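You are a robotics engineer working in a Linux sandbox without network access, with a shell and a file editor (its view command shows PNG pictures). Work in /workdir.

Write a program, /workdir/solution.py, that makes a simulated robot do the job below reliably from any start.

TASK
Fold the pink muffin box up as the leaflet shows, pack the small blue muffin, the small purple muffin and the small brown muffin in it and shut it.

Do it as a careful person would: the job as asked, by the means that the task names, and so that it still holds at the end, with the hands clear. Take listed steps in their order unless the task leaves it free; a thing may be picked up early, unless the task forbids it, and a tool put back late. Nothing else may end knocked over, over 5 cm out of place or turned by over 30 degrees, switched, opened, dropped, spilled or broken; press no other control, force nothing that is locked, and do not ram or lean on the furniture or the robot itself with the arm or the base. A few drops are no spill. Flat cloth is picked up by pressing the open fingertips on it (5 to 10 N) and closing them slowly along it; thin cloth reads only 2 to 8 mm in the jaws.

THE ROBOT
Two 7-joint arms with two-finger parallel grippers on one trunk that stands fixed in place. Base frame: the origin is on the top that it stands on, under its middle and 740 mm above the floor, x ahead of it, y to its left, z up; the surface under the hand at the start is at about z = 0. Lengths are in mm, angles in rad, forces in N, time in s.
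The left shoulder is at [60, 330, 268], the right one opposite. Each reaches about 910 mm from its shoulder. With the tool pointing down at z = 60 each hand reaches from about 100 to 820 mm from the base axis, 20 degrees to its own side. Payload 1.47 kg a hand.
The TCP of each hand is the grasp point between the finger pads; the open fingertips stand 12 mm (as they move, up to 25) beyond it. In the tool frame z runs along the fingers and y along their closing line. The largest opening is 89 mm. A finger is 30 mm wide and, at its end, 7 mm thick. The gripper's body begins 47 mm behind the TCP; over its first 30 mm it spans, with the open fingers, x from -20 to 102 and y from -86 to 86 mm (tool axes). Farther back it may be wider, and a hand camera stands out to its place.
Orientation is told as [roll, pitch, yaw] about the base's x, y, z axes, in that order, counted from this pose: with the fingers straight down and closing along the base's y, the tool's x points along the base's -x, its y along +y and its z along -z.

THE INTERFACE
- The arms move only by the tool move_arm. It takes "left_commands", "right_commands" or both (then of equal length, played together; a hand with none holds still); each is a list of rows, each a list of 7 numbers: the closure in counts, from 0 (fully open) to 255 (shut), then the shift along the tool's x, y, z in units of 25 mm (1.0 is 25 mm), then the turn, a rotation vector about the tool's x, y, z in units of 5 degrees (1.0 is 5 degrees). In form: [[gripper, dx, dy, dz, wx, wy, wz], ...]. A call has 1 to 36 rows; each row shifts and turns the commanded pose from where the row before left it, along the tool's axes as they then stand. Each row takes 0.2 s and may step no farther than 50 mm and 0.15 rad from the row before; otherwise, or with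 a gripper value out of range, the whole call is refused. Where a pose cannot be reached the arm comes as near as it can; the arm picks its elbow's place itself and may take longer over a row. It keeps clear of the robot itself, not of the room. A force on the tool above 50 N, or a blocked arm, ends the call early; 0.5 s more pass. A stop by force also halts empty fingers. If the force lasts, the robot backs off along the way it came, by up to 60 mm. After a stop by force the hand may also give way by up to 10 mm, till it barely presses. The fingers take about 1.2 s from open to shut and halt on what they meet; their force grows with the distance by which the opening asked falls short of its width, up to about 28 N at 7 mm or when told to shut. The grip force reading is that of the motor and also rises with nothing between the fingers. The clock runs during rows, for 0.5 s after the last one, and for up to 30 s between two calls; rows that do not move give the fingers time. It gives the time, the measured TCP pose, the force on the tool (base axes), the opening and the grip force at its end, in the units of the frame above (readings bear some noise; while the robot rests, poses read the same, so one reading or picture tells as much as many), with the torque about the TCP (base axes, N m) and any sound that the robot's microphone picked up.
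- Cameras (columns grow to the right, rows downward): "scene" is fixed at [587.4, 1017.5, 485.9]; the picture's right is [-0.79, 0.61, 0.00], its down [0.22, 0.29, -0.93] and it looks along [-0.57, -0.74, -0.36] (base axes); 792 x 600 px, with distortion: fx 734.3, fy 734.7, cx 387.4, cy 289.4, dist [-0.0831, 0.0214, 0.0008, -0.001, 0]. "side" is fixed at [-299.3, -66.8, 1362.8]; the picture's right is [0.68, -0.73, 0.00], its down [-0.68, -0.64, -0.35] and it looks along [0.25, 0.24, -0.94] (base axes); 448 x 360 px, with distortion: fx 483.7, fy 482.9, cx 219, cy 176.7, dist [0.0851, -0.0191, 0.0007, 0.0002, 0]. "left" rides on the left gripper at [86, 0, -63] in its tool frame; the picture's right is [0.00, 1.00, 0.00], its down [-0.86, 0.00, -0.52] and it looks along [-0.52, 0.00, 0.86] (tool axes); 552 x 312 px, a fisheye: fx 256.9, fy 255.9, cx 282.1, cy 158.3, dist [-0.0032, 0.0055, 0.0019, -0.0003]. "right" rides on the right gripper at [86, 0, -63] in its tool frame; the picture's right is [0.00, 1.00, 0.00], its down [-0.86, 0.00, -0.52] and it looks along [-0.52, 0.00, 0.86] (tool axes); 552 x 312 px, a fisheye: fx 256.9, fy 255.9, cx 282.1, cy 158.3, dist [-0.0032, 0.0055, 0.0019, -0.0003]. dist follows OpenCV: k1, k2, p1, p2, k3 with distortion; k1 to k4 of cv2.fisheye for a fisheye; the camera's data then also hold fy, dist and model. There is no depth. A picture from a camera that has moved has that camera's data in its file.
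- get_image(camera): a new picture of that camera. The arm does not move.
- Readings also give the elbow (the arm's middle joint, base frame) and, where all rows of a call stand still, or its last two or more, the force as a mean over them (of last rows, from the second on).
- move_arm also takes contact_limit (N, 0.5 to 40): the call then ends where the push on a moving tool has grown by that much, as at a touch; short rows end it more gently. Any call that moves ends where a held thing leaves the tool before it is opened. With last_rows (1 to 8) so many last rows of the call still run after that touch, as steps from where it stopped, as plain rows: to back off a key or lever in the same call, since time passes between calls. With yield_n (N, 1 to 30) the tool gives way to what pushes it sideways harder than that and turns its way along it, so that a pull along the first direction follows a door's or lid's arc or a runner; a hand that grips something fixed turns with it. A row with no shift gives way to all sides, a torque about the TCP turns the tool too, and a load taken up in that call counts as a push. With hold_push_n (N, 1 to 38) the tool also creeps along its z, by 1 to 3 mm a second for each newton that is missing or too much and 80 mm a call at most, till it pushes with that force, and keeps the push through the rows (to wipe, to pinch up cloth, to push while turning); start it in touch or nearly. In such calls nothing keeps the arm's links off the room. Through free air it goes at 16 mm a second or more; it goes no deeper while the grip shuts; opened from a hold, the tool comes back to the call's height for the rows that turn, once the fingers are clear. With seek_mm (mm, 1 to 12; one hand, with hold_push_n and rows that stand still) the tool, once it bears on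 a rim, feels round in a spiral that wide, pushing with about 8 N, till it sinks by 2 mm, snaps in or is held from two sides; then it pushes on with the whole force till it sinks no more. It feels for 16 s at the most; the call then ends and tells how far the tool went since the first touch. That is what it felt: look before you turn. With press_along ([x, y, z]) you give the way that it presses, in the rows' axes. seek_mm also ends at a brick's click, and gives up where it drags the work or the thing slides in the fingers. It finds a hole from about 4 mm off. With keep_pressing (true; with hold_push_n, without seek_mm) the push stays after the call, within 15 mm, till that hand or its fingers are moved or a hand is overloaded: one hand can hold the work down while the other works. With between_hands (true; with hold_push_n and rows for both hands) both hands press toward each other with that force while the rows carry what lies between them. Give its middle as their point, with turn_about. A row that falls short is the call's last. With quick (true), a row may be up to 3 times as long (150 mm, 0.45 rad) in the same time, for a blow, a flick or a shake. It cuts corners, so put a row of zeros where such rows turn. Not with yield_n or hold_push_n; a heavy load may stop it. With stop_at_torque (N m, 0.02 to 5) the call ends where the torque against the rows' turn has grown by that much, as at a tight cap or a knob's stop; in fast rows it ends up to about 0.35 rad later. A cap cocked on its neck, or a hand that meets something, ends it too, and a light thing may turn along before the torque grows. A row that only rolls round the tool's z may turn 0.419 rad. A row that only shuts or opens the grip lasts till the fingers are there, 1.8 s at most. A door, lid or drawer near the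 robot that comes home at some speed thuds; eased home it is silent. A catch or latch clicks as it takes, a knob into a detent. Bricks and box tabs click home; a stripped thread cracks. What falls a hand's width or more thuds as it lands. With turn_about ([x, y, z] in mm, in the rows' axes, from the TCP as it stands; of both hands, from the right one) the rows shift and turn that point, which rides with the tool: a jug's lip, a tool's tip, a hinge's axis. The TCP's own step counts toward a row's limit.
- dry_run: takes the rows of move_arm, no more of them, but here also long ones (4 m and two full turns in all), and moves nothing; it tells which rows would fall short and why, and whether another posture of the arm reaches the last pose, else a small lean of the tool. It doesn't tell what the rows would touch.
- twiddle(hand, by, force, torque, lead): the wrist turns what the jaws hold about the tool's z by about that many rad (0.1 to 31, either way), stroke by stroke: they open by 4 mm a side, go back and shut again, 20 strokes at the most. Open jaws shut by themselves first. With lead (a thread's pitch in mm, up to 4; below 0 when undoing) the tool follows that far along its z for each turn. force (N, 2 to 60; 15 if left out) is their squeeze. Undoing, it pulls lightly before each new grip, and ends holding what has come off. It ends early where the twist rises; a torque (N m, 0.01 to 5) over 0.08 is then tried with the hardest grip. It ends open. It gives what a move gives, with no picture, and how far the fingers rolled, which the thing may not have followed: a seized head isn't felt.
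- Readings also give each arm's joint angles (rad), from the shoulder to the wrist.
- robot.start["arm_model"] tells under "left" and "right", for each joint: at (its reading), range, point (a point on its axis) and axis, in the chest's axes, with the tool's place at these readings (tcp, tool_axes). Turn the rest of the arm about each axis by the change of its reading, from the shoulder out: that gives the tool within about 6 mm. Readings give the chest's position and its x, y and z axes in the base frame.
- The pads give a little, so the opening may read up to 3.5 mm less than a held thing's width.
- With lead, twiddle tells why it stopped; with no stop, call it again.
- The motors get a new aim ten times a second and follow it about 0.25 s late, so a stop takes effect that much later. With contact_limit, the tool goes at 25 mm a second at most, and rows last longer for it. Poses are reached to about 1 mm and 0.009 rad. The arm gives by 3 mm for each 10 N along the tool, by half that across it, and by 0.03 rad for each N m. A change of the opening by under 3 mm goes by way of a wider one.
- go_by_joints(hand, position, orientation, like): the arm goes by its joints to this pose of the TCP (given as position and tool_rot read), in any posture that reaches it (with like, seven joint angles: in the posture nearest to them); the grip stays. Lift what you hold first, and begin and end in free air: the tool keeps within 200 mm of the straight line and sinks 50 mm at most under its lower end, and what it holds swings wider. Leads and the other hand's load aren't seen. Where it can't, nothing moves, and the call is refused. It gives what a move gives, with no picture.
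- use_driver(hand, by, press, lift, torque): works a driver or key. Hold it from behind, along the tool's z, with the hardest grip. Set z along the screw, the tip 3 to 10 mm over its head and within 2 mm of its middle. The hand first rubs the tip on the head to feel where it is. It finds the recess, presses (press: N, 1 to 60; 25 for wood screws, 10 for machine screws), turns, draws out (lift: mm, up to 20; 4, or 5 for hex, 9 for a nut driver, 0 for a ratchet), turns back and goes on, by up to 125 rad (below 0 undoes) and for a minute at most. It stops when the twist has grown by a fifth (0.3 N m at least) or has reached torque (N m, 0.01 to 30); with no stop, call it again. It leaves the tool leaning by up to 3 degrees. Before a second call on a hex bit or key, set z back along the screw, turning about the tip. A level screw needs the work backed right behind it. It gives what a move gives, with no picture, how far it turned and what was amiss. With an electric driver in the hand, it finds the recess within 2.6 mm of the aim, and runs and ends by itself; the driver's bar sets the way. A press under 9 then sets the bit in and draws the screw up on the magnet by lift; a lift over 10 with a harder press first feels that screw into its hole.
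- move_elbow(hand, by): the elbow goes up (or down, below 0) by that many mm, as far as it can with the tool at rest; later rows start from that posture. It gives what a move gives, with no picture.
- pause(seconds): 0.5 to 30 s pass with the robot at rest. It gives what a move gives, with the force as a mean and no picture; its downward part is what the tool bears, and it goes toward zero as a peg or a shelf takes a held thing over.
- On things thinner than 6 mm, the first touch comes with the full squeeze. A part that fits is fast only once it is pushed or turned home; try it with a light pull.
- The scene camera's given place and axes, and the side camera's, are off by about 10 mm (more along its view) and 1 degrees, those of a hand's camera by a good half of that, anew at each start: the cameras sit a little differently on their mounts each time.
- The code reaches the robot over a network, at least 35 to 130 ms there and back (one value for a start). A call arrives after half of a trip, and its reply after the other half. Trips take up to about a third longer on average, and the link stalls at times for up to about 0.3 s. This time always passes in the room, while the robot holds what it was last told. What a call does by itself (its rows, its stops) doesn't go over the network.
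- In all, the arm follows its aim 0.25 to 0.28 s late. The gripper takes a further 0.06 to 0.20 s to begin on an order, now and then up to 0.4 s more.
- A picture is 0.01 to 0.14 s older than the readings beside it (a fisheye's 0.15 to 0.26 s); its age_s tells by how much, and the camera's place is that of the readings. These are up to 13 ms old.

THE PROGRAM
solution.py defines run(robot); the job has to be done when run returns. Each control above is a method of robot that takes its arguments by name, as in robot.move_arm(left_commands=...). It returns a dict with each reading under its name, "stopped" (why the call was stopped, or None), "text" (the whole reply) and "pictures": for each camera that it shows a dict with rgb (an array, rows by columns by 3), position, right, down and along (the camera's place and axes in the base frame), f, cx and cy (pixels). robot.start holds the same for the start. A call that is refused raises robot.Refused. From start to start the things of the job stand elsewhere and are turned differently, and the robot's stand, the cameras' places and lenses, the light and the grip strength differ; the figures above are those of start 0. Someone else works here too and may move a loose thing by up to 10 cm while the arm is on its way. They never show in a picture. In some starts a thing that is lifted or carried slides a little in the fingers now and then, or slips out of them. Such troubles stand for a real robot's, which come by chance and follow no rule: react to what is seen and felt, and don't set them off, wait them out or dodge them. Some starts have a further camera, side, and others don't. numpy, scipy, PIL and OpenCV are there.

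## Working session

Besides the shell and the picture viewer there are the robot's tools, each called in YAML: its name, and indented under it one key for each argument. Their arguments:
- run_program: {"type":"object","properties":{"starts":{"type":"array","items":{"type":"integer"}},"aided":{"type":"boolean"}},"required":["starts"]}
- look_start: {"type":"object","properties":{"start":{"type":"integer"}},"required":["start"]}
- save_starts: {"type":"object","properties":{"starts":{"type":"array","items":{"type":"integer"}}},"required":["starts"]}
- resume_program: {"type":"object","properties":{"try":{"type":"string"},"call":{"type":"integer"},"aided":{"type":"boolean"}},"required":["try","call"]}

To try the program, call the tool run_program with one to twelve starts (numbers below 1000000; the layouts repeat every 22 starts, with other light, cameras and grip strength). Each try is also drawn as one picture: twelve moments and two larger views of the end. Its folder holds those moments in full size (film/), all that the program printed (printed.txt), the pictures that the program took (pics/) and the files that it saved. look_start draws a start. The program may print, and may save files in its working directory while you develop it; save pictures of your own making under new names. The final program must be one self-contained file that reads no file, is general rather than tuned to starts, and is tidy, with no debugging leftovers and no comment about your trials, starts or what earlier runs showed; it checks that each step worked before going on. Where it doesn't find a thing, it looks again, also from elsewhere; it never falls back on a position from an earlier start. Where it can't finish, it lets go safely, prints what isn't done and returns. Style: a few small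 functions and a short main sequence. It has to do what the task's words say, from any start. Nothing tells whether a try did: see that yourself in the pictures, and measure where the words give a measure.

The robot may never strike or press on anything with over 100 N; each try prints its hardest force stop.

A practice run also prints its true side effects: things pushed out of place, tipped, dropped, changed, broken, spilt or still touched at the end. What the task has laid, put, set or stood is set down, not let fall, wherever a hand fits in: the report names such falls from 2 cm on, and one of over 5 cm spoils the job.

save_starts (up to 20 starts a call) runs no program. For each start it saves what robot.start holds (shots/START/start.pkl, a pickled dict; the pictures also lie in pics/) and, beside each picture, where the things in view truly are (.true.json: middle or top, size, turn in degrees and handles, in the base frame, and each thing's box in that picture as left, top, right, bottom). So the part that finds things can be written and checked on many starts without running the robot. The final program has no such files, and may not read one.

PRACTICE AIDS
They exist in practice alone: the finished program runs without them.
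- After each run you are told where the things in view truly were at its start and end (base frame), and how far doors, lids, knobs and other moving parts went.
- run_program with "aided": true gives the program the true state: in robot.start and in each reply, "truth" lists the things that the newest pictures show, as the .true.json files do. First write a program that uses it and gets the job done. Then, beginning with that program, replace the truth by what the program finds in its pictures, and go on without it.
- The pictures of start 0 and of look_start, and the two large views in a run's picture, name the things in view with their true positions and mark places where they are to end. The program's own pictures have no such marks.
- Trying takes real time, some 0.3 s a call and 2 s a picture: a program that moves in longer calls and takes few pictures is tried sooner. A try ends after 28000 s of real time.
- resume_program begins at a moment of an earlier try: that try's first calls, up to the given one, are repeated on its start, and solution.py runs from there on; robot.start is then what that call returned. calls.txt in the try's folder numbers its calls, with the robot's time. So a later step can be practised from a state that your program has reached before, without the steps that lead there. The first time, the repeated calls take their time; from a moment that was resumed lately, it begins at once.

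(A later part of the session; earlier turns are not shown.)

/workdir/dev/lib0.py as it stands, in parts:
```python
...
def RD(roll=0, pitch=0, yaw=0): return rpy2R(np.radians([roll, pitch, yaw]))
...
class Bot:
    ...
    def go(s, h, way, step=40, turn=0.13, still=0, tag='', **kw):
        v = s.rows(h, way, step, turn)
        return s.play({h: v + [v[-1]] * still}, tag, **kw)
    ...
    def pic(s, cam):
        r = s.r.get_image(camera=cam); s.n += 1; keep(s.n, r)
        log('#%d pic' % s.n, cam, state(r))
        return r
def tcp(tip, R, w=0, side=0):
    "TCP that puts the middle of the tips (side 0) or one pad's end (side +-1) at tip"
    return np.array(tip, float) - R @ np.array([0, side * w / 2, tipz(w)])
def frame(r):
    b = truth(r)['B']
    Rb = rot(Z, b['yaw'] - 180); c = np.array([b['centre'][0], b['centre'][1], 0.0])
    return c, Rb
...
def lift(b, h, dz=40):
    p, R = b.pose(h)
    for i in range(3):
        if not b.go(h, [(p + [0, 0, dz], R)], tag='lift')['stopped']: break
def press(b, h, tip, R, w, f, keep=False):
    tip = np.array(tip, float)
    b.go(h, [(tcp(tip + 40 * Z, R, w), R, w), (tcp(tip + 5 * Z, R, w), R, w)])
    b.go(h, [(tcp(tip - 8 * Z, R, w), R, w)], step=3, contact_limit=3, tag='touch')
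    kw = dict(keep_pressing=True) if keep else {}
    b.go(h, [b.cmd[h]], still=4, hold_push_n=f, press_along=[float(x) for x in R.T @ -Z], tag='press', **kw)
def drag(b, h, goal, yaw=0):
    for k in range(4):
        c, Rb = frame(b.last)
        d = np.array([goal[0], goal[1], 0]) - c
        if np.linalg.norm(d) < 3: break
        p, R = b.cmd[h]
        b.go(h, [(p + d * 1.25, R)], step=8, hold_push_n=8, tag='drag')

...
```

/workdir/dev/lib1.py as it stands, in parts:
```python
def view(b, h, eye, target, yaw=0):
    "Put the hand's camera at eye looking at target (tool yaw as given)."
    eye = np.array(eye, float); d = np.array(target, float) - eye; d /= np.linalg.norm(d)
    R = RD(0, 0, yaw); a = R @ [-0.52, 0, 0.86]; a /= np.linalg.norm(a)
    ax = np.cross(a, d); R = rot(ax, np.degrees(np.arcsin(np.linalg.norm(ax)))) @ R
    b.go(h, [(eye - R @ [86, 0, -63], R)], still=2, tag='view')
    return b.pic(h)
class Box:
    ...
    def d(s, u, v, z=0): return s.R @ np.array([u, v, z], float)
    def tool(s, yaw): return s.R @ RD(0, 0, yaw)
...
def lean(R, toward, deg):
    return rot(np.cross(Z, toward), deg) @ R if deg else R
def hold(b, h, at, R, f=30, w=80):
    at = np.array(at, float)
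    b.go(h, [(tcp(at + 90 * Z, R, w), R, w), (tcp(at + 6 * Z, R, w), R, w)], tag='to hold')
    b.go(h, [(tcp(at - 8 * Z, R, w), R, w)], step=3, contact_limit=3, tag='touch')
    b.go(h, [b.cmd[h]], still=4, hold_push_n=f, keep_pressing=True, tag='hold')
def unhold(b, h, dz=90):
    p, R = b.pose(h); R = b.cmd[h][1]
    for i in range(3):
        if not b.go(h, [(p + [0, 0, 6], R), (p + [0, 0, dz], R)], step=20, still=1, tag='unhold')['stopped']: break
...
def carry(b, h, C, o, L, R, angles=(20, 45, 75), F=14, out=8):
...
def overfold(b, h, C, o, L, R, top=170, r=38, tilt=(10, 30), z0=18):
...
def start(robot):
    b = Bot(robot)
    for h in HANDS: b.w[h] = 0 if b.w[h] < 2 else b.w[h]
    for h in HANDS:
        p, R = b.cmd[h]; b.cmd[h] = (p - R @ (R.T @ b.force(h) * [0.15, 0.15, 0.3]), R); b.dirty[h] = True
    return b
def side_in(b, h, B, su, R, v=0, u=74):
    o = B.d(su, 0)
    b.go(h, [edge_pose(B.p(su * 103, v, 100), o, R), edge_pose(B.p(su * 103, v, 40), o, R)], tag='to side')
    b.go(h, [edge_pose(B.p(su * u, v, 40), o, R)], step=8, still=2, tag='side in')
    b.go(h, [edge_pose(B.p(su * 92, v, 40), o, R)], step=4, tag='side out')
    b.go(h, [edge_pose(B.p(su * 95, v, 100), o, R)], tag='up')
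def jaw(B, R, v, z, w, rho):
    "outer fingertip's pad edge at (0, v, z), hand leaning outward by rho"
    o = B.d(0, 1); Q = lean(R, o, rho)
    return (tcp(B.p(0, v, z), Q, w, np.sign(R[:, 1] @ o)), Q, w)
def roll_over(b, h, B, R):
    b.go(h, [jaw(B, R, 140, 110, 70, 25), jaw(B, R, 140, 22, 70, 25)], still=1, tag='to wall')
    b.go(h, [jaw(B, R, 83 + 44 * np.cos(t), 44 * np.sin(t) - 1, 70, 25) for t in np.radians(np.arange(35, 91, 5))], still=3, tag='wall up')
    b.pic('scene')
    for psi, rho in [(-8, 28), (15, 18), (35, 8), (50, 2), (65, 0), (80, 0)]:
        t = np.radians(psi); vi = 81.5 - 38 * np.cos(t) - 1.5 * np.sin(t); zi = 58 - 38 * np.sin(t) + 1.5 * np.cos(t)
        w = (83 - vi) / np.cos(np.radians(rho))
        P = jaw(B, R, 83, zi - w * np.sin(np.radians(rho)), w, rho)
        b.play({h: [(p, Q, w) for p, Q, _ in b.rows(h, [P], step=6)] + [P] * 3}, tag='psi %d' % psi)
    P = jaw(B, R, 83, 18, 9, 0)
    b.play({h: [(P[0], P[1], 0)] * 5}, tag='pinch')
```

View /workdir/v/m.png

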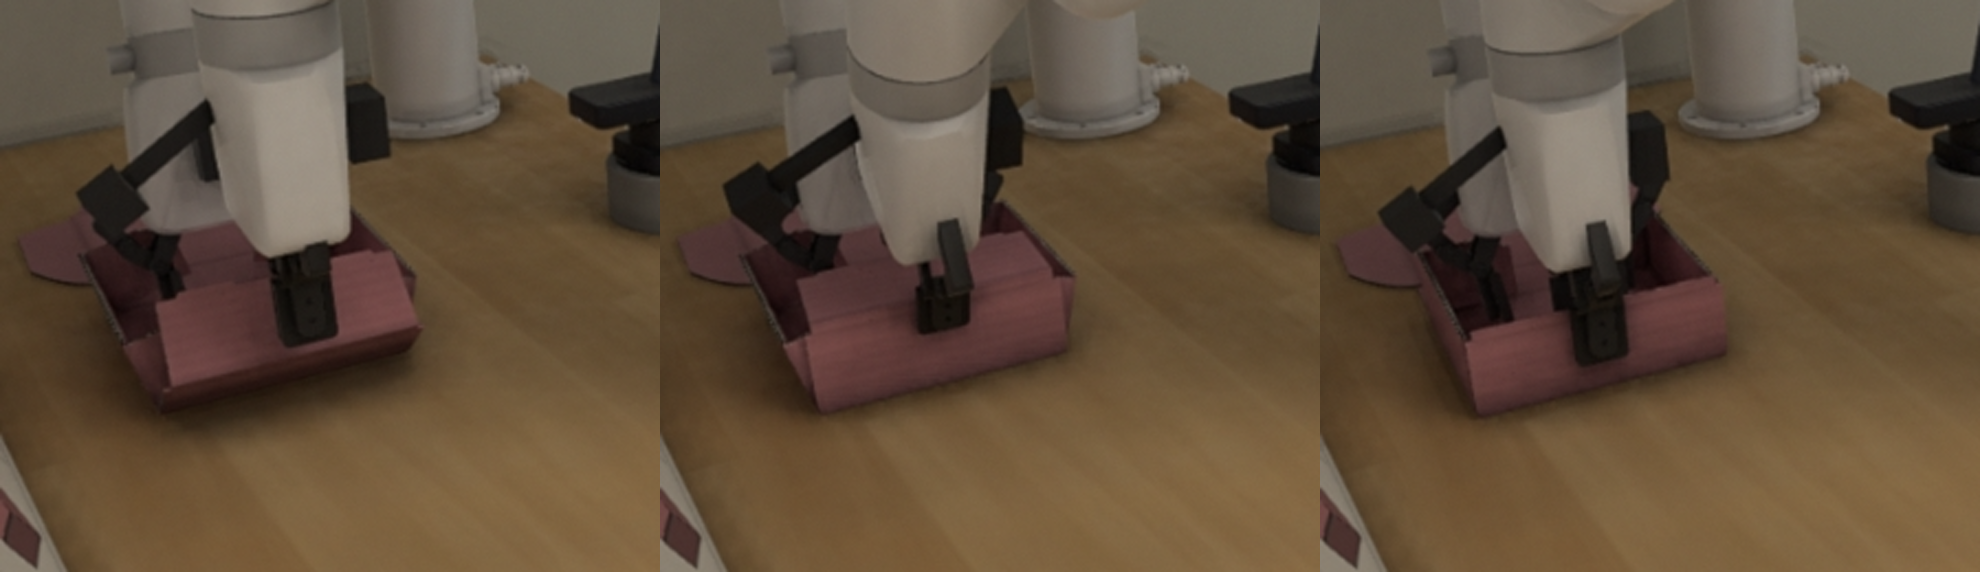

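```bash
cd /workdir; python3 - <<'E'
s=open('/workdir/dev/lib1.py').read()
s=s[:s.index('def roll_over')]+'''def roll_over(b, h, B, R):
    b.go(h, [jaw(B, R, 145, 110, 70, 30), jaw(B, R, 145, 22, 70, 30)], still=1, tag='to wall')
    b.go(h, [jaw(B, R, 83 + 44 * np.cos(np.radians(t)), 44 * np.sin(np.radians(t)) - 1, 70, np.interp(t, [35, 90], [30, 45])) for t in np.arange(35, 91, 5)], still=3, tag='wall up')
    for psi, rho in [(-25, 45), (0, 33), (20, 22), (40, 10), (55, 3), (70, 0), (82, 0)]:
        t = np.radians(psi); vi = 81.5 - 35 * np.cos(t) - 1.5 * np.sin(t); zi = 59.5 - 35 * np.sin(t) + 1.5 * np.cos(t)
        w = (83 - vi) / np.cos(np.radians(rho))
        P = jaw(B, R, 83, zi - w * np.sin(np.radians(rho)), w, rho)
        b.go(h, [P], step=4, turn=0.06, still=3, tag='psi %d' % psi)
    P = jaw(B, R, 83, 20, 9, 0)
    b.go(h, [(P[0], P[1], 0)], still=4, tag='pinch')
'''
open('/workdir/dev/lib1.py','w').write(s)
E
cat > dev/e20.py <<'E'
def main(robot):
    b = start(robot)
    unhold(b,'right',120)
    B = Box(b.pic('side'))
    R=lean(B.tool(-270),B.d(0,-1),14)
    b.go('right',[(B.p(0,-60,150),B.tool(-225),70),(B.p(0,-60,150),R,70)],still=2)
    hold(b,'right',B.p(0,-40,3),R,30,70)
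    o=B.d(0,1); C=B.p(0,81.5,1.5)
    carry(b,'left',C,o,60,B.tool(180),F=14,out=32)
    B = Box(b.last)
    roll_over(b,'left',B,B.tool(180))
    b.pic('scene'); b.pic('left')
    p,R=b.cmd['left']
    b.go('left',[(p-5*Z,R,0)],step=2,still=3,tag='down')
    b.go('left',[(p-5*Z,R,30)],still=5,tag='open')
    b.go('left',[(p+90*Z,R,30)],still=1,tag='up')
    unhold(b,'right',120)
    view(b,'left',B.p(0,-10,130),B.p(0,75,10),180)
    b.pic('scene')
E
dev/mk e20
```

```text
(no output)
```

resume_program:
  try: "023_start0"
  call: 121
  aided: true

```text
start 0: the program ran to its end; ended at 310 s after 33 calls; force stops 1, the hardest at 53 N; side effects: muffin box inner is still touched; picture: runs/027_start0/film.png
truly, at the start (base frame, mm): pink muffin box middle [194.0, 155.0, 2.0], turned 176.0 degrees; small blue muffin middle [206.0, 473.0, 21.0], turned -111.0 degrees; pink muffin box inside top [194.0, 153.0, 3.0], turned 176.0 degrees; small purple muffin middle [121.0, 497.0, 21.0], turned -41.0 degrees; small brown muffin middle [42.0, 537.0, 21.0], turned 29.0 degrees; box leaflet middle [417.0, 121.0, 133.0], turned -92.0 degrees; pink muffin box left back ear middle [289.0, 41.0, 2.0], turned to 0.0 degrees (shut 90.0, open 0.0); pink muffin box left side middle [296.0, 148.0, 2.0], turned to -0.0 degrees (shut 90.0, open 0.0); pink muffin box left lid wing middle [271.0, -64.0, 2.0], turned to 0.0 degrees (shut 90.0, open 0.0); pink muffin box back wall middle [187.0, 48.0, 2.0], turned to -0.0 degrees (shut 90.0, open 0.0); pink muffin box left front ear middle [303.0, 255.0, 2.0], turned to -0.0 degrees (shut 90.0, open 0.0); pink muffin box lid middle [180.0, -54.0, 2.0], turned to 0.0 degrees (shut 90.0, open 0.0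); folded blue t-shirt middle [292.0, 871.0, 31.0], turned -89.0 degrees; long platter middle [123.0, 501.0, 6.0], turned 69.0 degrees; folded navy t-shirt middle [295.0, 875.0, 10.0], turned -91.0 degrees; pink muffin box front wall middle [202.0, 262.0, 2.0], turned to -0.0 degrees (shut 90.0, open 0.0)
truly, at the end (base frame, mm): pink muffin box middle [334.0, 15.0, 2.0], turned 177.0 degrees; small blue muffin middle [206.0, 473.0, 21.0], turned -111.0 degrees; pink muffin box inside top [334.0, 13.0, 3.0], turned 177.0 degrees; small purple muffin middle [121.0, 497.0, 21.0], turned -41.0 degrees; small brown muffin middle [42.0, 537.0, 21.0], turned 29.0 degrees; pink muffin box right front ear middle [291.0, 97.0, 27.0], turned to 89.1 degrees (shut 90.0, open 0.0); pink muffin box inner wall middle [339.0, 106.0, 51.0], turned to 91.7 degrees (shut 90.0, open 0.0); pink muffin box front wall middle [340.0, 113.0, 21.0], turned to 50.1 degrees (shut 90.0, open 0.0); pink muffin box wall top middle [341.0, 130.0, 44.0], turned to 30.1 degrees (shut 90.0, open 0.0); pink muffin box right side middle [258.0, 20.0, 28.0], turned to 89.5 degrees (shut 90.0, open 0.0); pink muffin box left front ear middle [386.0, 92.0, 27.0], turned to 87.0 degrees (shut 90.0, open 0.0); pink muffin box left side middle [411.0, 11.0, 28.0], turned to 89.8 degrees (shut 90.0, open 0.0); pink muffin box right back ear middle [282.0, -60.0, 28.0], turned to 90.7 degrees (shut 90.0, open 0.0); pink muffin box left back ear middle [378.0, -66.0, 28.0], turned to 89.0 degrees (shut 90.0, open 0.0); pink muffin box back wall middle [328.0, -92.0, 2.0], turned to -0.4 degrees (shut 90.0, open 0.0); pink muffin box lid middle [322.0, -194.0, 2.0], turned to 0.1 degrees (shut 90.0, open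 0.0)
truly, parts that move: pink muffin box left back ear turns from 90 (shut) to 0 (open) degrees: 0 at the start, 0 to 89.2 on the way, 89 at the end; pink muffin box left side turns from 90 (shut) to 0 (open) degrees: -0 at the start, -0 to 90.2 on the way, 89.8 at the end; pink muffin box left lid wing turns from 90 (shut) to 0 (open) degrees: 0 at the start, 0 to 0 on the way, 0 at the end; pink muffin box back wall turns from 90 (shut) to 0 (open) degrees: -0 at the start, -0.4 to 0.5 on the way, -0.4 at the end; pink muffin box left front ear turns from 90 (shut) to 0 (open) degrees: -0 at the start, -0 to 106.2 on the way, 87 at the end; pink muffin box lid turns from 90 (shut) to 0 (open) degrees: 0 at the start, -0.5 to 0.1 on the way, 0.1 at the end; pink muffin box front wall turns from 90 (shut) to 0 (open) degrees: -0 at the start, -0.1 to 92.3 on the way, 50.1 at the end; pink muffin box right back ear turns from 90 (shut) to 0 (open) degrees: 90.9 at the start, 90.7 to 90.9 on the way, 90.7 at the end
```

```bash
cd /workdir; dev/lg | cut -c1-250 | tail -n +6
```

```text
#5 touch R[330 -28 25] e[ 0. 2.8 11.9] F[ 0. -0.3 -0.4] w70.2 row 3R: TOUCH | B(334,14,2 y-4 t0) IW 79 LBE 89 LFE 85 LS 73 RBE 91 RFE 91 RS 75
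#6 hold R[332 -26 23] e[ 2. 1.9 -2.5] F[-4.4 -8.6 23.9] w74.3 | B(334,15,1 y-4 t0) IW 79 LBE 89 LFE 85 LS 73 RBE 91 RFE 91 RS 75
#7 to edge L[344 170 36] F[ 1. -0.1 0.1] w0.3 | B(335,16,1 y-4 t0) IW 88 LBE 89 LFE 85 LS 73 RBE 91 RFE 91 RS 75
#8 down L[345 169 24] F[-1.1 0.7 4.3] w0.3 | B(335,16,1 y-4 t0) IW 101 LBE 89 LFE 85 LS 73 RBE 91 RFE 91 RS 75 WT 2
#9 edge L[344 162 25] F[ 0.7 11.4 7.3] w0.3 | B(335,16,1 y-4 t0) IW 144 LBE 89 LFE 85 LS 73 RBE 91 RFE 91 RS 75 WT 5
#10 carry 20 L[344 158 40] e[0.1 2.2 0.9] F[ 2.6 14.7 1.8] w0.3 | B(335,16,1 y-4 t0) FW 16 IW 129 LBE 89 LFE 85 LS 73 RBE 91 RFE 91 RS 75 WT 5
#11 carry 45 L[343 144 64] e[0. 1.6 2.9] F[1.2 9.6 7.1] w0.3 | B(335,16,1 y-4 t0) FW 44 IW 102 LBE 89 LFE 85 LS 73 RBE 91 RFE 91 RS 75 WT 5
#12 carry 75 L[341 112 77] e[ 0.7 -4.1 -0.2] F[-2.9 3.8 8. ] w0.3 | B(335,16,1 y-4 t0) FW 82 IW 90 LBE 89 LFE 106 LS 74 RBE 91 RFE 101 RS 75 WT 2
#13 release L[344 166 83] e[-1.8 -1.7 0.1] F[-0. 0.1 0.2] w0.3 | B(335,17,1 y-4 t0) FW 40 IW 84 LBE 89 LFE 85 LS 74 RBE 91 RFE 92 RS 75
#14 to wall L[346 143 55] e[ 2. 2.2 -1.1] F[-0.3 0.6 0. ] w70.3 | B(335,17,1 y-4 t0) FW 38 IW 85 LBE 89 LFE 85 LS 74 RBE 91 RFE 92 RS 75
#15 wall up L[341 91 80] e[ 1.1 2.3 -0.7] F[0. 3. 0.3] w70.8 | B(335,17,1 y-4 t0) FW 84 IW 82 LBE 89 LFE 92 LS 74 RBE 91 RFE 92 RS 75
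#16 psi -25 L[341 102 75] e[ 0.3 2.2 -1. ] F[0.4 1.7 0.5] w46.6 | B(335,17,1 y-4 t0) FW 86 IW 79 LBE 89 LFE 91 LS 74 RBE 91 RFE 92 RS 75
#17 psi 0 L[342 94 72] e[ 1.5 -0.2 2.9] F[-3. 0.3 9.1] w44.4 | B(336,17,1 y-4 t0) FW 89 IW 83 LBE 89 LFE 95 LS 76 RBE 91 RFE 95 RS 76
#18 psi 20 L[342 88 73] e[ 2.1 -3. 8.3] F[-5.8 -2.9 19.8] w40.8 | B(336,17,1 y-4 t0) FW 92 IW 89 LBE 89 LFE 101 LS 78 RBE 91 RFE 100 RS 78
#19 psi 40 L[342 84 76] e[ 2.3 -5. 15.7] F[-12.9 1.7 35.1] w36.8 | B(336,17,1 y-4 t0) FW 92 IW 94 LBE 89 LFE 101 LS 79 RBE 91 RFE 100 RS 79
  GAP 22 [345.6  25.1 114.7   0. ] [341.4   6.8 102.9   0. ] row 2
#20 psi 55 L[342 83 74] e[ 2.4 -6.8 18.1] F[-14.9 1.3 43.8] w34.6 | B(336,17,1 y-4 t0) FW 92 IW 102 LBE 89 LFE 99 LS 82 RBE 91 RFE 98 RS 82
  GAP 22 [345.7  26.6 111.    0. ] [341.4   6.9 103.    0. ] row 0
#21 psi 70 L[343 89 56] e[ 2.3 -3.3 3.4] F[-1.5 -3.2 13.2] w22.8 row 5L: the held thing left the tool | B(336,18,1 y-4 t0) FW 90 IW 129 LBE 89 LFE 90 LS 86 RBE 91 RFE 90 RS 86 WT 18
  GAP 24 [327.4  31.7 106.    0. ] [329.3   8.  102.9   0. ] row 0
#22 psi 82 L[342 94 56] e[ 1.8 -2.4 5.7] F[ 2.5 -5.9 1. ] w16.9 | B(336,19,1 y-4 t0) FW 90 IW 126 LBE 89 LFE 90 LS 87 RBE 91 RFE 90 RS 87 WT 33
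#23 pinch L[342 96 53] e[2. 0.2 8.1] F[-0.4 2.9 12.2] w11.9 | B(336,19,1 y-4 t0) FW 90 IW 124 LBE 89 LFE 90 LS 87 RBE 91 RFE 90 RS 87 WT 47
#24 pic scene B(336,19,1 y-4 t0) FW 90 IW 124 LBE 89 LFE 90 LS 87 RBE 91 RFE 90 RS 87 WT 48
#25 pic left B(336,19,1 y-4 t0) FW 90 IW 124 LBE 89 LFE 90 LS 87 RBE 91 RFE 90 RS 87 WT 49
#26 down L[343 97 52] e[ 2.2 1.6 11.5] F[-2.5 6.7 18.3] w9.1 | B(336,19,1 y-4 t0) FW 90 IW 121 LBE 89 LFE 90 LS 88 RBE 91 RFE 90 RS 88 WT 58
  GAP 18 [345.6  25.1 108.4   0. ] [340.9   8.  103.    0. ] row 0
#27 open L[343 97 52] e[ 2.1 1.5 11.8] F[-0.1 -1. 1.1] w30.5 | B(336,19,1 y-4 t0) FW 89 IW 116 LBE 89 LFE 90 LS 88 RBE 91 RFE 90 RS 88 WT 40
#28 up L[339 96 127] e[-1.8 0.7 -8.4] F[-0.2 -0.4 -0.6] w30.0 | B(336,19,1 y-4 t0) FW 52 IW 85 LBE 89 LFE 85 LS 84 RBE 91 RFE 88 RS 85 WT 28
  GAP 17 [343.1  26.5 182.6   0. ] [341.2   9.5 184.4   0. ] row 4
#29 unhold R[331 -22 33] e[ -2.1 -0.4 -109. ] F[-0.1 0.4 1.1] w73.4 row 3R: the held thing left the tool | B(336,19,2 y-4 t0) FW 52 IW 85 LBE 89 LFE 85 LS 84 RBE 91 RFE 88 RS 85 WT 28
  GAP 17 [343.1  26.4 182.3   0. ] [341.2   9.5 184.4   0. ] row 4
#30 unhold R[332 -24 142] e[-1.4 -2.8 -0.2] F[0. 1. 0.6] w70.4 | B(336,19,2 y-4 t0) FW 52 IW 85 LBE 89 LFE 85 LS 84 RBE 91 RFE 88 RS 85 WT 28
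  GAP 2 [226.2  12.2 195.9  40. ] [250.1 -22.9 197.9   0. ] row 5
#31 view L[308 69 66] e[10. -1.4 13.8] F[11.3 13.4 48.7] w31.7 row 9L: the force on the tool passed its limit at 53 N (the readings are from after the stop) | B(334,15,2 y-3 t0) FW 53 IW 92 LBE 89 LFE 88 LS 90 RBE 91 RFE 92 RS 90 WT 30
#32 pic scene B(334,15,2 y-3 t0) FW 52 IW 92 LBE 89 LFE 87 LS 90 RBE 91 RFE 91 RS 90 WT 30
#33 pic side B(334,15,2 y-3 t0) FW 50 IW 92 LBE 89 LFE 87 LS 90 RBE 91 RFE 89 RS 90 WT 30
ABORTED
```

```bash
cd /workdir; cat > dev/e20.py <<'E'
def main(robot):
    b = start(robot)
    unhold(b,'right',120)
    B = Box(b.pic('side'))
    R=lean(B.tool(-270),B.d(0,-1),14)
    b.go('right',[(B.p(0,-160,150),B.tool(-225),70),(B.p(0,-160,150),B.tool(-270),70)],still=2)
    hold(b,'right',B.p(0,-160,3),B.tool(-270),15,70)
    side_in(b,'left',B,1,B.tool(90),v=45,u=77)
    side_in(b,'left',B,-1,B.tool(90),v=45,u=77)
    b.go('left',[(B.p(0,200,140),B.tool(180),0)])
    unhold(b,'right',120)
    hold(b,'right',B.p(0,-40,3),R,30,70)
    o=B.d(0,1); C=B.p(0,81.5,1.5)
    carry(b,'left',C,o,60,B.tool(180),F=14,out=32)
    B = Box(b.last)
    B2 = Box(b.last); B2.c=B.p(25,0)
    roll_over(b,'left',B2,B.tool(180))
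    unhold(b,'right',110)
    R=lean(B.tool(-270),B.d(-1,0),25)
    b.go('right',[(tcp(B.p(-60,-20,130),R),R,0),(tcp(B.p(-55,78,90),R),R,0),(tcp(B.p(-55,78,70),R),R,0)],tag='over')
    b.go('right',[(tcp(B.p(-55,78,50),R),R,0)],step=3,contact_limit=3,tag='touch')
    for f in (15,25,37):
        b.go('right',[b.cmd['right']],still=5,hold_push_n=f,press_along=[float(x) for x in R.T@-Z],keep_pressing=True,tag='press')
    b.pic('scene')
    p,R=b.cmd['left']
    b.go('left',[(p-4*Z,R,0)],step=2,still=3,tag='down')
    b.go('left',[(p-4*Z,R,30)],still=5,tag='open')
    unhold(b,'right',90)
    b.go('right',[(B.p(-100,-100,200),B.tool(-180),0)])
    b.go('left',[(p+90*Z,R,30)],still=1,tag='up')
    b.pic('scene')
E
dev/mk e20
```

```text
(no output)
```

resume_program:
  try: "023_start0"
  call: 121
  aided: true

```text
start 0: the program ran to its end; ended at 328 s after 39 calls; force stops 0; side effects: muffin box front is still touched; muffin box inner is still touched; picture: runs/028_start0/film.png
truly, at the start (base frame, mm): pink muffin box middle [194.0, 155.0, 2.0], turned 176.0 degrees; small blue muffin middle [206.0, 473.0, 21.0], turned -111.0 degrees; pink muffin box inside top [194.0, 153.0, 3.0], turned 176.0 degrees; small purple muffin middle [121.0, 497.0, 21.0], turned -41.0 degrees; small brown muffin middle [42.0, 537.0, 21.0], turned 29.0 degrees; box leaflet middle [417.0, 121.0, 133.0], turned -92.0 degrees; pink muffin box left back ear middle [289.0, 41.0, 2.0], turned to 0.0 degrees (shut 90.0, open 0.0); pink muffin box left side middle [296.0, 148.0, 2.0], turned to -0.0 degrees (shut 90.0, open 0.0); pink muffin box left lid wing middle [271.0, -64.0, 2.0], turned to 0.0 degrees (shut 90.0, open 0.0); pink muffin box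 back wall middle [187.0, 48.0, 2.0], turned to -0.0 degrees (shut 90.0, open 0.0); pink muffin box left front ear middle [303.0, 255.0, 2.0], turned to -0.0 degrees (shut 90.0, open 0.0); pink muffin box lid middle [180.0, -54.0, 2.0], turned to 0.0 degrees (shut 90.0, open 0.0); folded blue t-shirt middle [292.0, 871.0, 31.0], turned -89.0 degrees; long platter middle [123.0, 501.0, 6.0], turned 69.0 degrees; folded navy t-shirt middle [295.0, 875.0, 10.0], turned -91.0 degrees; pink muffin box front wall middle [202.0, 262.0, 2.0], turned to -0.0 degrees (shut 90.0, open 0.0)
truly, at the end (base frame, mm): pink muffin box middle [341.0, 18.0, 2.0], turned 176.0 degrees; small blue muffin middle [206.0, 473.0, 21.0], turned -111.0 degrees; pink muffin box inside top [341.0, 16.0, 3.0], turned 176.0 degrees; small purple muffin middle [121.0, 497.0, 21.0], turned -41.0 degrees; small brown muffin middle [42.0, 537.0, 21.0], turned 29.0 degrees; pink muffin box wall top middle [347.0, 96.0, 54.0], turned to 58.7 degrees (shut 90.0, open 0.0); pink muffin box inner wall middle [346.0, 93.0, 31.0], turned to 120.6 degrees (shut 90.0, open 0.0); pink muffin box left front ear middle [395.0, 92.0, 28.0], turned to 90.0 degrees (shut 90.0, open 0.0); pink muffin box front wall middle [347.0, 99.0, 27.0], turned to 90.5 degrees (shut 90.0, open 0.0); pink muffin box right front ear middle [299.0, 99.0, 28.0], turned to 90.0 degrees (shut 90.0, open 0.0); pink muffin box left side middle [418.0, 12.0, 28.0], turned to 87.7 degrees (shut 90.0, open 0.0); pink muffin box right back ear middle [287.0, -56.0, 29.0], turned to 90.8 degrees (shut 90.0, open 0.0); pink muffin box left back ear middle [384.0, -64.0, 29.0], turned to 89.1 degrees (shut 90.0, open 0.0); pink muffin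 box right side middle [264.0, 23.0, 28.0], turned to 87.7 degrees (shut 90.0, open 0.0); pink muffin box back wall middle [334.0, -89.0, 2.0], turned to -0.4 degrees (shut 90.0, open 0.0); pink muffin box lid middle [326.0, -191.0, 2.0], turned to -0.1 degrees (shut 90.0, open 0.0)
truly, parts that move: pink muffin box left back ear turns from 90 (shut) to 0 (open) degrees: 0 at the start, 0 to 89.2 on the way, 89.1 at the end; pink muffin box left side turns from 90 (shut) to 0 (open) degrees: -0 at the start, -0 to 92 on the way, 87.7 at the end; pink muffin box left lid wing turns from 90 (shut) to 0 (open) degrees: 0 at the start, 0 to 0.2 on the way, 0.2 at the end; pink muffin box back wall turns from 90 (shut) to 0 (open) degrees: -0 at the start, -0.4 to 0.4 on the way, -0.4 at the end; pink muffin box left front ear turns from 90 (shut) to 0 (open) degrees: -0 at the start, -0 to 90.3 on the way, 90 at the end; pink muffin box lid turns from 90 (shut) to 0 (open) degrees: 0 at the start, -0.4 to 0.1 on the way, -0.1 at the end; pink muffin box front wall turns from 90 (shut) to 0 (open) degrees: -0 at the start, -0.1 to 90.6 on the way, 90.5 at the end; pink muffin box right back ear turns from 90 (shut) to 0 (open) degrees: 90.9 at the start, 90.8 to 90.9 on the way, 90.8 at the end
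```

```bash
cd /workdir; dev/lg | cut -c1-250 | tail -n +6 | sed 's/LBE [0-9]* //; s/RBE [0-9]* //'
```

```text
#5 touch R[ 322 -143 22] e[-0.8 2.5 8.3] F[ 0.2 -0.7 -0.1] w69.8 row 3R: TOUCH | B(334,14,2 y-4 t0) IW 79 LFE 85 RBE 91
#6 hold R[ 323 -143 21] F[-1.8 -3.9 13.7] w71.6 | B(334,14,2 y-4 t0) IW 79 LFE 85 RBE 91
#7 to side L[447 51 65] F[ 0.4 -0.1 -0.4] w0.3 | B(334,14,2 y-4 t0) IW 79 LFE 85 LS 73 RBE 91
#8 side in L[422 54 66] e[2.4 1.3 1.4] F[4.3 2. 0.4] w0.3 | B(331,15,2 y-3 t0) IW 79 LFE 85 LS 92 RBE 91
#9 side out L[434 52 64] F[-0.3 0.5 -0.5] w0.3 | B(331,15,2 y-3 t0) IW 79 LFE 85 LS 84 RBE 91
#10 up L[438 51 124] F[ 0.4 -0.1 -1.1] w0.3 | B(331,15,2 y-3 t0) LFE 85 LS 84 RBE 91
#11 to side L[228 66 64] F[-0.1 -0.6 -0.5] w0.3 | B(331,15,2 y-3 t0) IW 79 RFE 91 RS 75
#12 side in L[252 66 64] e[-2. 1.4 -0.8] F[-2.9 2. 0. ] w0.3 | B(338,15,2 y-4 t0) IW 79 RFE 91 RS 92
#13 side out L[239 66 64] F[ 0.1 -0.4 0.5] w0.3 | B(338,15,2 y-4 t0) IW 79 RFE 91 RS 85
#14 up L[235 66 124] F[ 0. -0.2 0. ] w0.3 | B(338,15,2 y-4 t0) LS 84 RFE 91 RS 85
#15 L[348 214 139] F[-0.4 0.2 -0.2] w0.3 | B(338,15,2 y-4 t0) IW 79 RFE 91
#16 unhold R[ 324 -142 27] e[ -0.9 -0.1 -113.6] F[0.1 0.1 0.7] w69.4 row 3R: the held thing left the tool | B(338,15,2 y-4 t0) IW 79 RFE 91
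#17 unhold R[ 324 -144 140] e[-1. -1.9 -0.1] F[-0.1 0.9 -0.2] w69.4 | B(338,15,2 y-4 t0) IW 79 LFE 85 RFE 91
#18 to hold R[334 -27 28] e[2.8 3. 0.7] F[0.3 0.3 0.4] w69.4 | B(338,15,2 y-4 t0) IW 79 LFE 85 LS 84 RFE 91 RS 85
#19 touch R[334 -28 25] e[ 2.8 1.9 11.6] F[0. 0. 1.3] w69.4 row 3R: TOUCH | B(338,15,2 y-4 t0) IW 79 LFE 85 LS 84 RFE 91 RS 85
#20 hold R[336 -27 23] e[ 1.9 1.7 -1.8] F[-4.1 -8.3 23.9] w74.0 | B(339,16,1 y-5 t0) IW 79 LFE 85 LS 84 RFE 91 RS 85
#21 to edge L[345 170 33] F[-0.9 1.2 1.4] w0.3 | B(339,17,1 y-5 t0) IW 92 LFE 85 LS 84 RFE 91 RS 85
#22 down L[345 169 24] F[-0.8 1.1 4.1] w0.3 | B(339,17,1 y-5 t0) IW 101 LFE 85 LS 84 RFE 91 RS 85 WT 2
#23 edge L[344 163 24] F[ 1.1 11.7 4.9] w0.3 | B(339,17,1 y-5 t0) IW 144 LFE 85 LS 84 RFE 91 RS 85 WT 5
#24 carry 20 L[344 160 40] e[0.1 2.3 0.3] F[ 3.1 13.2 1.7] w0.3 | B(339,17,1 y-4 t0) FW 16 IW 129 LFE 85 LS 84 RFE 91 RS 85 WT 5
#25 carry 45 L[343 146 64] e[0.3 1.9 2.7] F[-1.6 12.6 7.3] w0.3 | B(339,17,1 y-4 t0) FW 43 IW 102 LFE 85 LS 84 RFE 91 RS 85 WT 5
#26 carry 75 L[341 113 77] e[-0.1 -4.6 0. ] F[-1.9 2.8 9.1] w0.3 | B(339,17,1 y-4 t0) FW 83 IW 94 LFE 88 LS 84 RFE 91 RS 85 WT 2
#27 release L[344 169 82] F[0.1 0.5 0.3] w0.3 | B(340,17,1 y-4 t0) FW 40 IW 85 LFE 85 LS 84 RFE 91 RS 85
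#28 to wall L[373 140 56] F[0.8 0. 0. ] w70.6 | B(340,18,1 y-4 t0) FW 37 IW 85 LFE 85 LS 84 RFE 91 RS 85
#29 wall up L[370 88 81] F[-0. 2.5 -0.1] w70.8 | B(340,18,1 y-4 t0) FW 88 IW 85 LFE 89 LS 83 RFE 91 RS 85
#30 psi -25 L[371 98 76] F[-0.3 1.9 -0.3] w46.2 | B(340,18,1 y-4 t0) FW 89 IW 85 LFE 90 LS 83 RFE 92 RS 85
#31 psi 0 L[371 93 70] F[0.8 1.5 1.2] w44.1 | B(340,18,1 y-4 t0) FW 89 IW 86 LFE 90 LS 83 RFE 92 RS 85
#32 psi 20 L[371 90 64] F[-0.2 2.4 2. ] w37.2 | B(340,18,1 y-4 t0) FW 90 IW 106 LFE 90 LS 83 RFE 92 RS 85 WT 3
#33 psi 40 L[370 88 61] F[-0.3 2.1 3.2] w30.9 | B(340,18,1 y-4 t0) FW 90 IW 121 LFE 90 LS 84 RFE 91 RS 85 WT 5
  GAP 23 [355.6  24.8 114.7   0. ] [356.8   4.9 102.7   0. ] row 2
#34 psi 55 L[370 88 59] e[ 0.1 -0.4 2.9] F[-2.2 0.9 7.3] w26.1 | B(340,18,1 y-4 t0) FW 90 IW 124 LFE 90 LS 85 RFE 90 RS 85 WT 14
  GAP 23 [355.7  26.2 111.    0. ] [356.8   4.9 102.7   0. ] row 0
#35 psi 70 L[371 89 58] e[ 0.5 -1.9 5.1] F[-4.9 -0.4 14.2] w21.1 | B(340,18,1 y-4 t0) FW 90 IW 127 LFE 90 LS 86 RFE 90 RS 86 WT 22
#36 psi 82 L[371 91 54] e[ 0.3 -3.1 4.4] F[-3.9 -2.7 10.9] w16.9 | B(340,18,1 y-4 t0) FW 90 IW 125 LFE 90 LS 87 RFE 90 RS 87 WT 35
#37 pinch L[371 94 51] e[0.9 0.3 5.7] F[-4. 4.5 17. ] w10.2 | B(341,18,1 y-4 t0) FW 91 IW 123 LFE 90 LS 87 RFE 90 RS 87 WT 53
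#38 unhold R[334 -24 38] e[ -2.9 0.3 -94.6] F[0.8 1.3 0.8] w72.4 row 4R: the held thing left the tool | B(341,18,2 y-4 t0) FW 90 IW 121 LFE 90 LS 88 RFE 90 RS 88 WT 58
#39 unhold R[337 -25 131] F[-0.5 0.5 -0.4] w69.8 | B(341,18,2 y-4 t0) FW 90 IW 121 LFE 90 LS 88 RFE 90 RS 88 WT 59
  GAP 2 [312.8 142.5 297.   58. ] [261.  135.8 267.6   0. ] row 6
ABORTED
```

```bash
cd /workdir; cat > dev/e21.py <<'E'
def main(robot):
    b = start(robot)
    B = Box(b.pic('side'))
    b.w['left']=0; b.w['right']=70
    for f in (20,30,38):
        b.go('left',[b.cmd['left']],still=6,hold_push_n=f,tag='press')
    b.go('left',[b.cmd['left']],still=6,hold_push_n=5,tag='ease')
    R=lean(B.tool(-270),B.d(-1,0),38)
    b.go('right',[(tcp(B.p(-60,-20,120),R),R,0),(tcp(B.p(-58,78,80),R),R,0),(tcp(B.p(-58,78,70),R),R,0)],tag='over')
    b.go('right',[(tcp(B.p(-58,78,50),R),R,0)],step=3,contact_limit=3,tag='touch')
    for f in (15,25,37):
        b.go('right',[b.cmd['right']],still=5,hold_push_n=f,press_along=[float(x) for x in R.T@-Z],keep_pressing=True,tag='press')
    b.pic('scene')
    p,R=b.cmd['left']
    b.go('left',[(p-4*Z,R,0)],step=2,still=3,tag='down')
    b.go('left',[(p-4*Z,R,30)],still=5,tag='open')
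    unhold(b,'right',30)
    b.go('right',[(B.p(-100,-50,130),b.cmd['right'][1],0),(B.p(-100,-100,200),B.tool(-180),0)])
    b.go('left',[(p+90*Z,R,30)],still=1,tag='up')
    b.pic('scene')
E
dev/mk e21; tail -3 runs/028_start0/calls.txt
```

```text
158 324.8 s move_arm
159 326.1 s move_arm
160 328.4 s move_arm
```

resume_program:
  try: "028_start0"
  call: 160
  aided: true

```text
start 0: the program ran to its end; ended at 342 s after 10 calls; force stops 0; side effects: muffin box front is still touched; muffin box roll is still touched; muffin box inner is still touched; picture: runs/029_start0/film.png
truly, at the start (base frame, mm): pink muffin box middle [194.0, 155.0, 2.0], turned 176.0 degrees; small blue muffin middle [206.0, 473.0, 21.0], turned -111.0 degrees; pink muffin box inside top [194.0, 153.0, 3.0], turned 176.0 degrees; small purple muffin middle [121.0, 497.0, 21.0], turned -41.0 degrees; small brown muffin middle [42.0, 537.0, 21.0], turned 29.0 degrees; box leaflet middle [417.0, 121.0, 133.0], turned -92.0 degrees; pink muffin box left back ear middle [289.0, 41.0, 2.0], turned to 0.0 degrees (shut 90.0, open 0.0); pink muffin box left side middle [296.0, 148.0, 2.0], turned to -0.0 degrees (shut 90.0, open 0.0); pink muffin box left lid wing middle [271.0, -64.0, 2.0], turned to 0.0 degrees (shut 90.0, open 0.0); pink muffin box back wall middle [187.0, 48.0, 2.0], turned to -0.0 degrees (shut 90.0, open 0.0); pink muffin box left front ear middle [303.0, 255.0, 2.0], turned to -0.0 degrees (shut 90.0, open 0.0); pink muffin box lid middle [180.0, -54.0, 2.0], turned to 0.0 degrees (shut 90.0, open 0.0); folded blue t-shirt middle [292.0, 871.0, 31.0], turned -89.0 degrees; long platter middle [123.0, 501.0, 6.0], turned 69.0 degrees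; folded navy t-shirt middle [295.0, 875.0, 10.0], turned -91.0 degrees; pink muffin box front wall middle [202.0, 262.0, 2.0], turned to -0.0 degrees (shut 90.0, open 0.0)
truly, at the end (base frame, mm): pink muffin box middle [341.0, 16.0, 2.0], turned 176.0 degrees; small blue muffin middle [206.0, 473.0, 21.0], turned -111.0 degrees; pink muffin box inside top [341.0, 15.0, 3.0], turned 176.0 degrees; small purple muffin middle [121.0, 497.0, 21.0], turned -41.0 degrees; small brown muffin middle [42.0, 537.0, 21.0], turned 29.0 degrees; pink muffin box left front ear middle [395.0, 91.0, 28.0], turned to 90.0 degrees (shut 90.0, open 0.0); pink muffin box inner wall middle [346.0, 91.0, 31.0], turned to 118.8 degrees (shut 90.0, open 0.0); pink muffin box front wall middle [347.0, 98.0, 27.0], turned to 90.5 degrees (shut 90.0, open 0.0); pink muffin box wall top middle [347.0, 94.0, 54.0], turned to 60.7 degrees (shut 90.0, open 0.0); pink muffin box right front ear middle [299.0, 98.0, 28.0], turned to 90.0 degrees (shut 90.0, open 0.0); pink muffin box left side middle [418.0, 11.0, 27.0], turned to 88.0 degrees (shut 90.0, open 0.0); pink muffin box right side middle [264.0, 22.0, 27.0], turned to 88.0 degrees (shut 90.0, open 0.0); pink muffin box left back ear middle [384.0, -66.0, 28.0], turned to 89.1 degrees (shut 90.0, open 0.0); pink muffin box right back ear middle [287.0, -58.0, 28.0], turned to 90.7 degrees (shut 90.0, open 0.0); pink muffin box back wall middle [333.0, -91.0, 2.0], turned to -0.3 degrees (shut 90.0, open 0.0); box leaflet middle [600.0, 124.0, 133.0], turned -90.0 degrees
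truly, parts that move: pink muffin box left back ear turns from 90 (shut) to 0 (open) degrees: 0 at the start, 0 to 89.2 on the way, 89.1 at the end; pink muffin box left side turns from 90 (shut) to 0 (open) degrees: -0 at the start, -0 to 92 on the way, 88 at the end; pink muffin box left lid wing turns from 90 (shut) to 0 (open) degrees: 0 at the start, 0 to 0.2 on the way, 0.2 at the end; pink muffin box back wall turns from 90 (shut) to 0 (open) degrees: -0 at the start, -0.3 to 0.4 on the way, -0.3 at the end; pink muffin box left front ear turns from 90 (shut) to 0 (open) degrees: -0 at the start, -0 to 90.3 on the way, 90 at the end; pink muffin box lid turns from 90 (shut) to 0 (open) degrees: 0 at the start, -0.4 to 0.1 on the way, 0.1 at the end; pink muffin box front wall turns from 90 (shut) to 0 (open) degrees: -0 at the start, -0.1 to 90.6 on the way, 90.5 at the end; pink muffin box right back ear turns from 90 (shut) to 0 (open) degrees: 90.9 at the start, 90.7 to 90.9 on the way, 90.7 at the end
```

```bash
cd /workdir; dev/lg | cut -c1-290 | sed 's/LBE [0-9]* //; s/RBE [0-9]* //'
```

```text
runs/029_start0
#1 pic side B(342,17,2 y-4 t0) FW 90 IW 121 LFE 90 LS 88 RFE 90 RS 88 WT 58
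#2 press L[375 92 51] e[ 2.6 -1.6 0.2] F[-3.9 2.7 17.9] w9.5 | B(345,15,2 y-4 t0) FW 90 IW 120 LFE 90 LS 88 RFE 90 RS 88 WT 60
#3 press L[376 91 48] e[0.1 0. 2.4] F[-7.1 5.6 27.9] w9.5 | B(345,15,2 y-4 t0) FW 90 IW 119 LFE 90 LS 88 RFE 90 RS 88 WT 60
#4 press L[378 91 36] e[ 1.1 0.9 -3.2] F[-4.9 6.4 30.7] w9.5 | B(345,15,2 y-4 t0) FW 90 IW 119 LFE 90 LS 88 RFE 90 RS 88 WT 61
#5 ease L[375 92 36] e[-4.1 1.8 9.2] F[ 1.3 -0.1 6.8] w9.5 | B(341,16,2 y-4 t0) FW 90 IW 119 LFE 90 LS 88 RFE 90 RS 88 WT 61
#6 over R[275 98 90] e[ 0.2 -2. 0.6] F[ 0.9 -0.4 0.3] w0.0 | B(341,16,2 y-4 t0) FW 90 IW 119 LFE 90 LS 88 RFE 90 RS 88 WT 61
#7 touch R[275 101 79] e[0.6 0.7 9.7] F[-0.7 1.1 1.1] w0.0 row 6R: TOUCH | B(341,16,2 y-4 t0) FW 90 IW 119 LFE 90 LS 88 RFE 90 RS 88 WT 61
#8 press R[275 101 78] F[-1.5 -1.1 8.4] w0.0 | B(341,16,2 y-4 t0) FW 90 IW 119 LFE 90 LS 88 RFE 90 RS 88 WT 61 right hand out of reach, approached as far as the arm can: row 1 (row 1: the arm would meet the robot's body; short by 0.0 mm and 0.0 rad)
#9 pic scene B(341,16,2 y-4 t0) FW 90 IW 119 LFE 90 LS 88 RFE 90 RS 88 WT 61
#10 pic side B(341,16,2 y-4 t0) FW 90 IW 119 LFE 90 LS 88 RFE 90 RS 88 WT 61
ABORTED
```

```bash
cd /workdir; cat >> dev/lib1.py <<'E'
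def ear(b, h, B, su, sv, R, top=170, z=12, r=35, a0=-40, tilt=0):
    def at(ph, extra=0, outer=None):
        t = np.radians(ph); e = np.array([-np.sin(t), np.cos(t)]); n = np.array([np.cos(t), np.sin(t)])
        c = np.array([76.5, 78]) + r * e + (1.5 + extra + 6.5 * abs(n[0]) + 15 * abs(n[1])) * n
        pad = c[0] + 6.5
        w = max(0, (outer or np.interp(ph, [20, 70, 100, top], [70, 100, 100, 78])) - pad)
        Q = lean(R, X, tilt * np.interp(ph, [a0, 70], [1, 0]))
        return (tcp(B.p(su * (pad + w / 2), sv * c[1], z), Q, w), Q, w)
    p, Q, w = at(a0, 6)
    b.go(h, [(p + 70 * Z, Q, 0), (p, Q, 0)], still=1, tag='to ear')
    b.go(h, [at(t) for t in np.linspace(a0, 90, 14)], step=10, still=2, tag='ear 90')
    b.go(h, [at(t) for t in np.linspace(90, top, 10)], step=10, still=4, tag='ear top')
    p = tcp(B.p(su * 50, sv * 42, z), R, 76)
    b.go(h, [(p, R, 76)], step=2.5, still=2, tag='open')
    b.go(h, [(p + 80 * Z, R, 76)], tag='up')
E
cat > dev/e22.py <<'E'
def main(robot):
    b = start(robot)
    c,Rb = frame(b.pic('side'))
    press(b,'right',c+[0,-70,3],RD(0,0,0),0,8)
    drag(b,'right',(340,-135))
    lift(b,'right',100)
    B = Box(b.pic('side'))
    hold(b,'right',B.p(-58,0,3),B.tool(0))
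    o=B.d(1,0); C=B.p(76.5,0,1.5)
    b.go('left',[(B.p(120,120,160),B.tool(90),0)])
    carry(b,'left',C,o,51,B.tool(90))
    overfold(b,'left',C,o,51,B.tool(90))
    unhold(b,'right')
    b.go('right',[(B.p(-135,20,130),B.tool(-90),0)])
    B = Box(b.pic('side'))
    b.go('left',[(B.p(60,20,130),B.tool(180),80)])
    hold(b,'left',B.p(50,20,3),B.tool(180))
    o=B.d(-1,0); C=B.p(-76.5,20,1.5)
    carry(b,'right',C,o,51,B.tool(-90))
    overfold(b,'right',C,o,51,B.tool(-90),top=175)
    unhold(b,'left')
    B = Box(b.pic('side'))
    b.go('left',[(B.p(40,150,120),B.tool(90),70)])
    hold(b,'left',B.p(0,150,3),B.tool(90),15,70)
    ear(b,'right',B,-1,-1,B.tool(-90),tilt=12)
    ear(b,'right',B,1,-1,B.tool(-90))
    unhold(b,'left')
    B = Box(b.pic('side'))
    b.go('right',[(B.p(0,-150,120),B.tool(-180),70),(B.p(0,-150,120),B.tool(-270),70)])
    hold(b,'right',B.p(0,-150,3),B.tool(-270),15,70)
    ear(b,'left',B,1,1,B.tool(90))
    ear(b,'left',B,-1,1,B.tool(90))
    b.go('left',[(B.p(0,200,140),B.tool(0),0)])
    unhold(b,'right',110)
    B = Box(b.pic('side'))
    R=lean(B.tool(-270),B.d(0,-1),14)
    hold(b,'right',B.p(0,-40,3),R,35,70)
    o=B.d(0,1); C=B.p(0,136,1.5)
    carry(b,'left',C,o,51,B.tool(0),F=16)
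    overfold(b,'left',C,o,51,B.tool(0),top=160)
    C=B.p(0,81.5,1.5)
    carry(b,'left',C,o,60,B.tool(0),F=14,out=32)
    B = Box(b.last)
    B2 = Box(b.last); B2.c=B.p(-40,0)
    roll_over(b,'left',B2,B.tool(0))
    unhold(b,'right',110)
    b.pic('scene'); b.pic('side')
E
dev/mk e22
```

```text
(no output)
```

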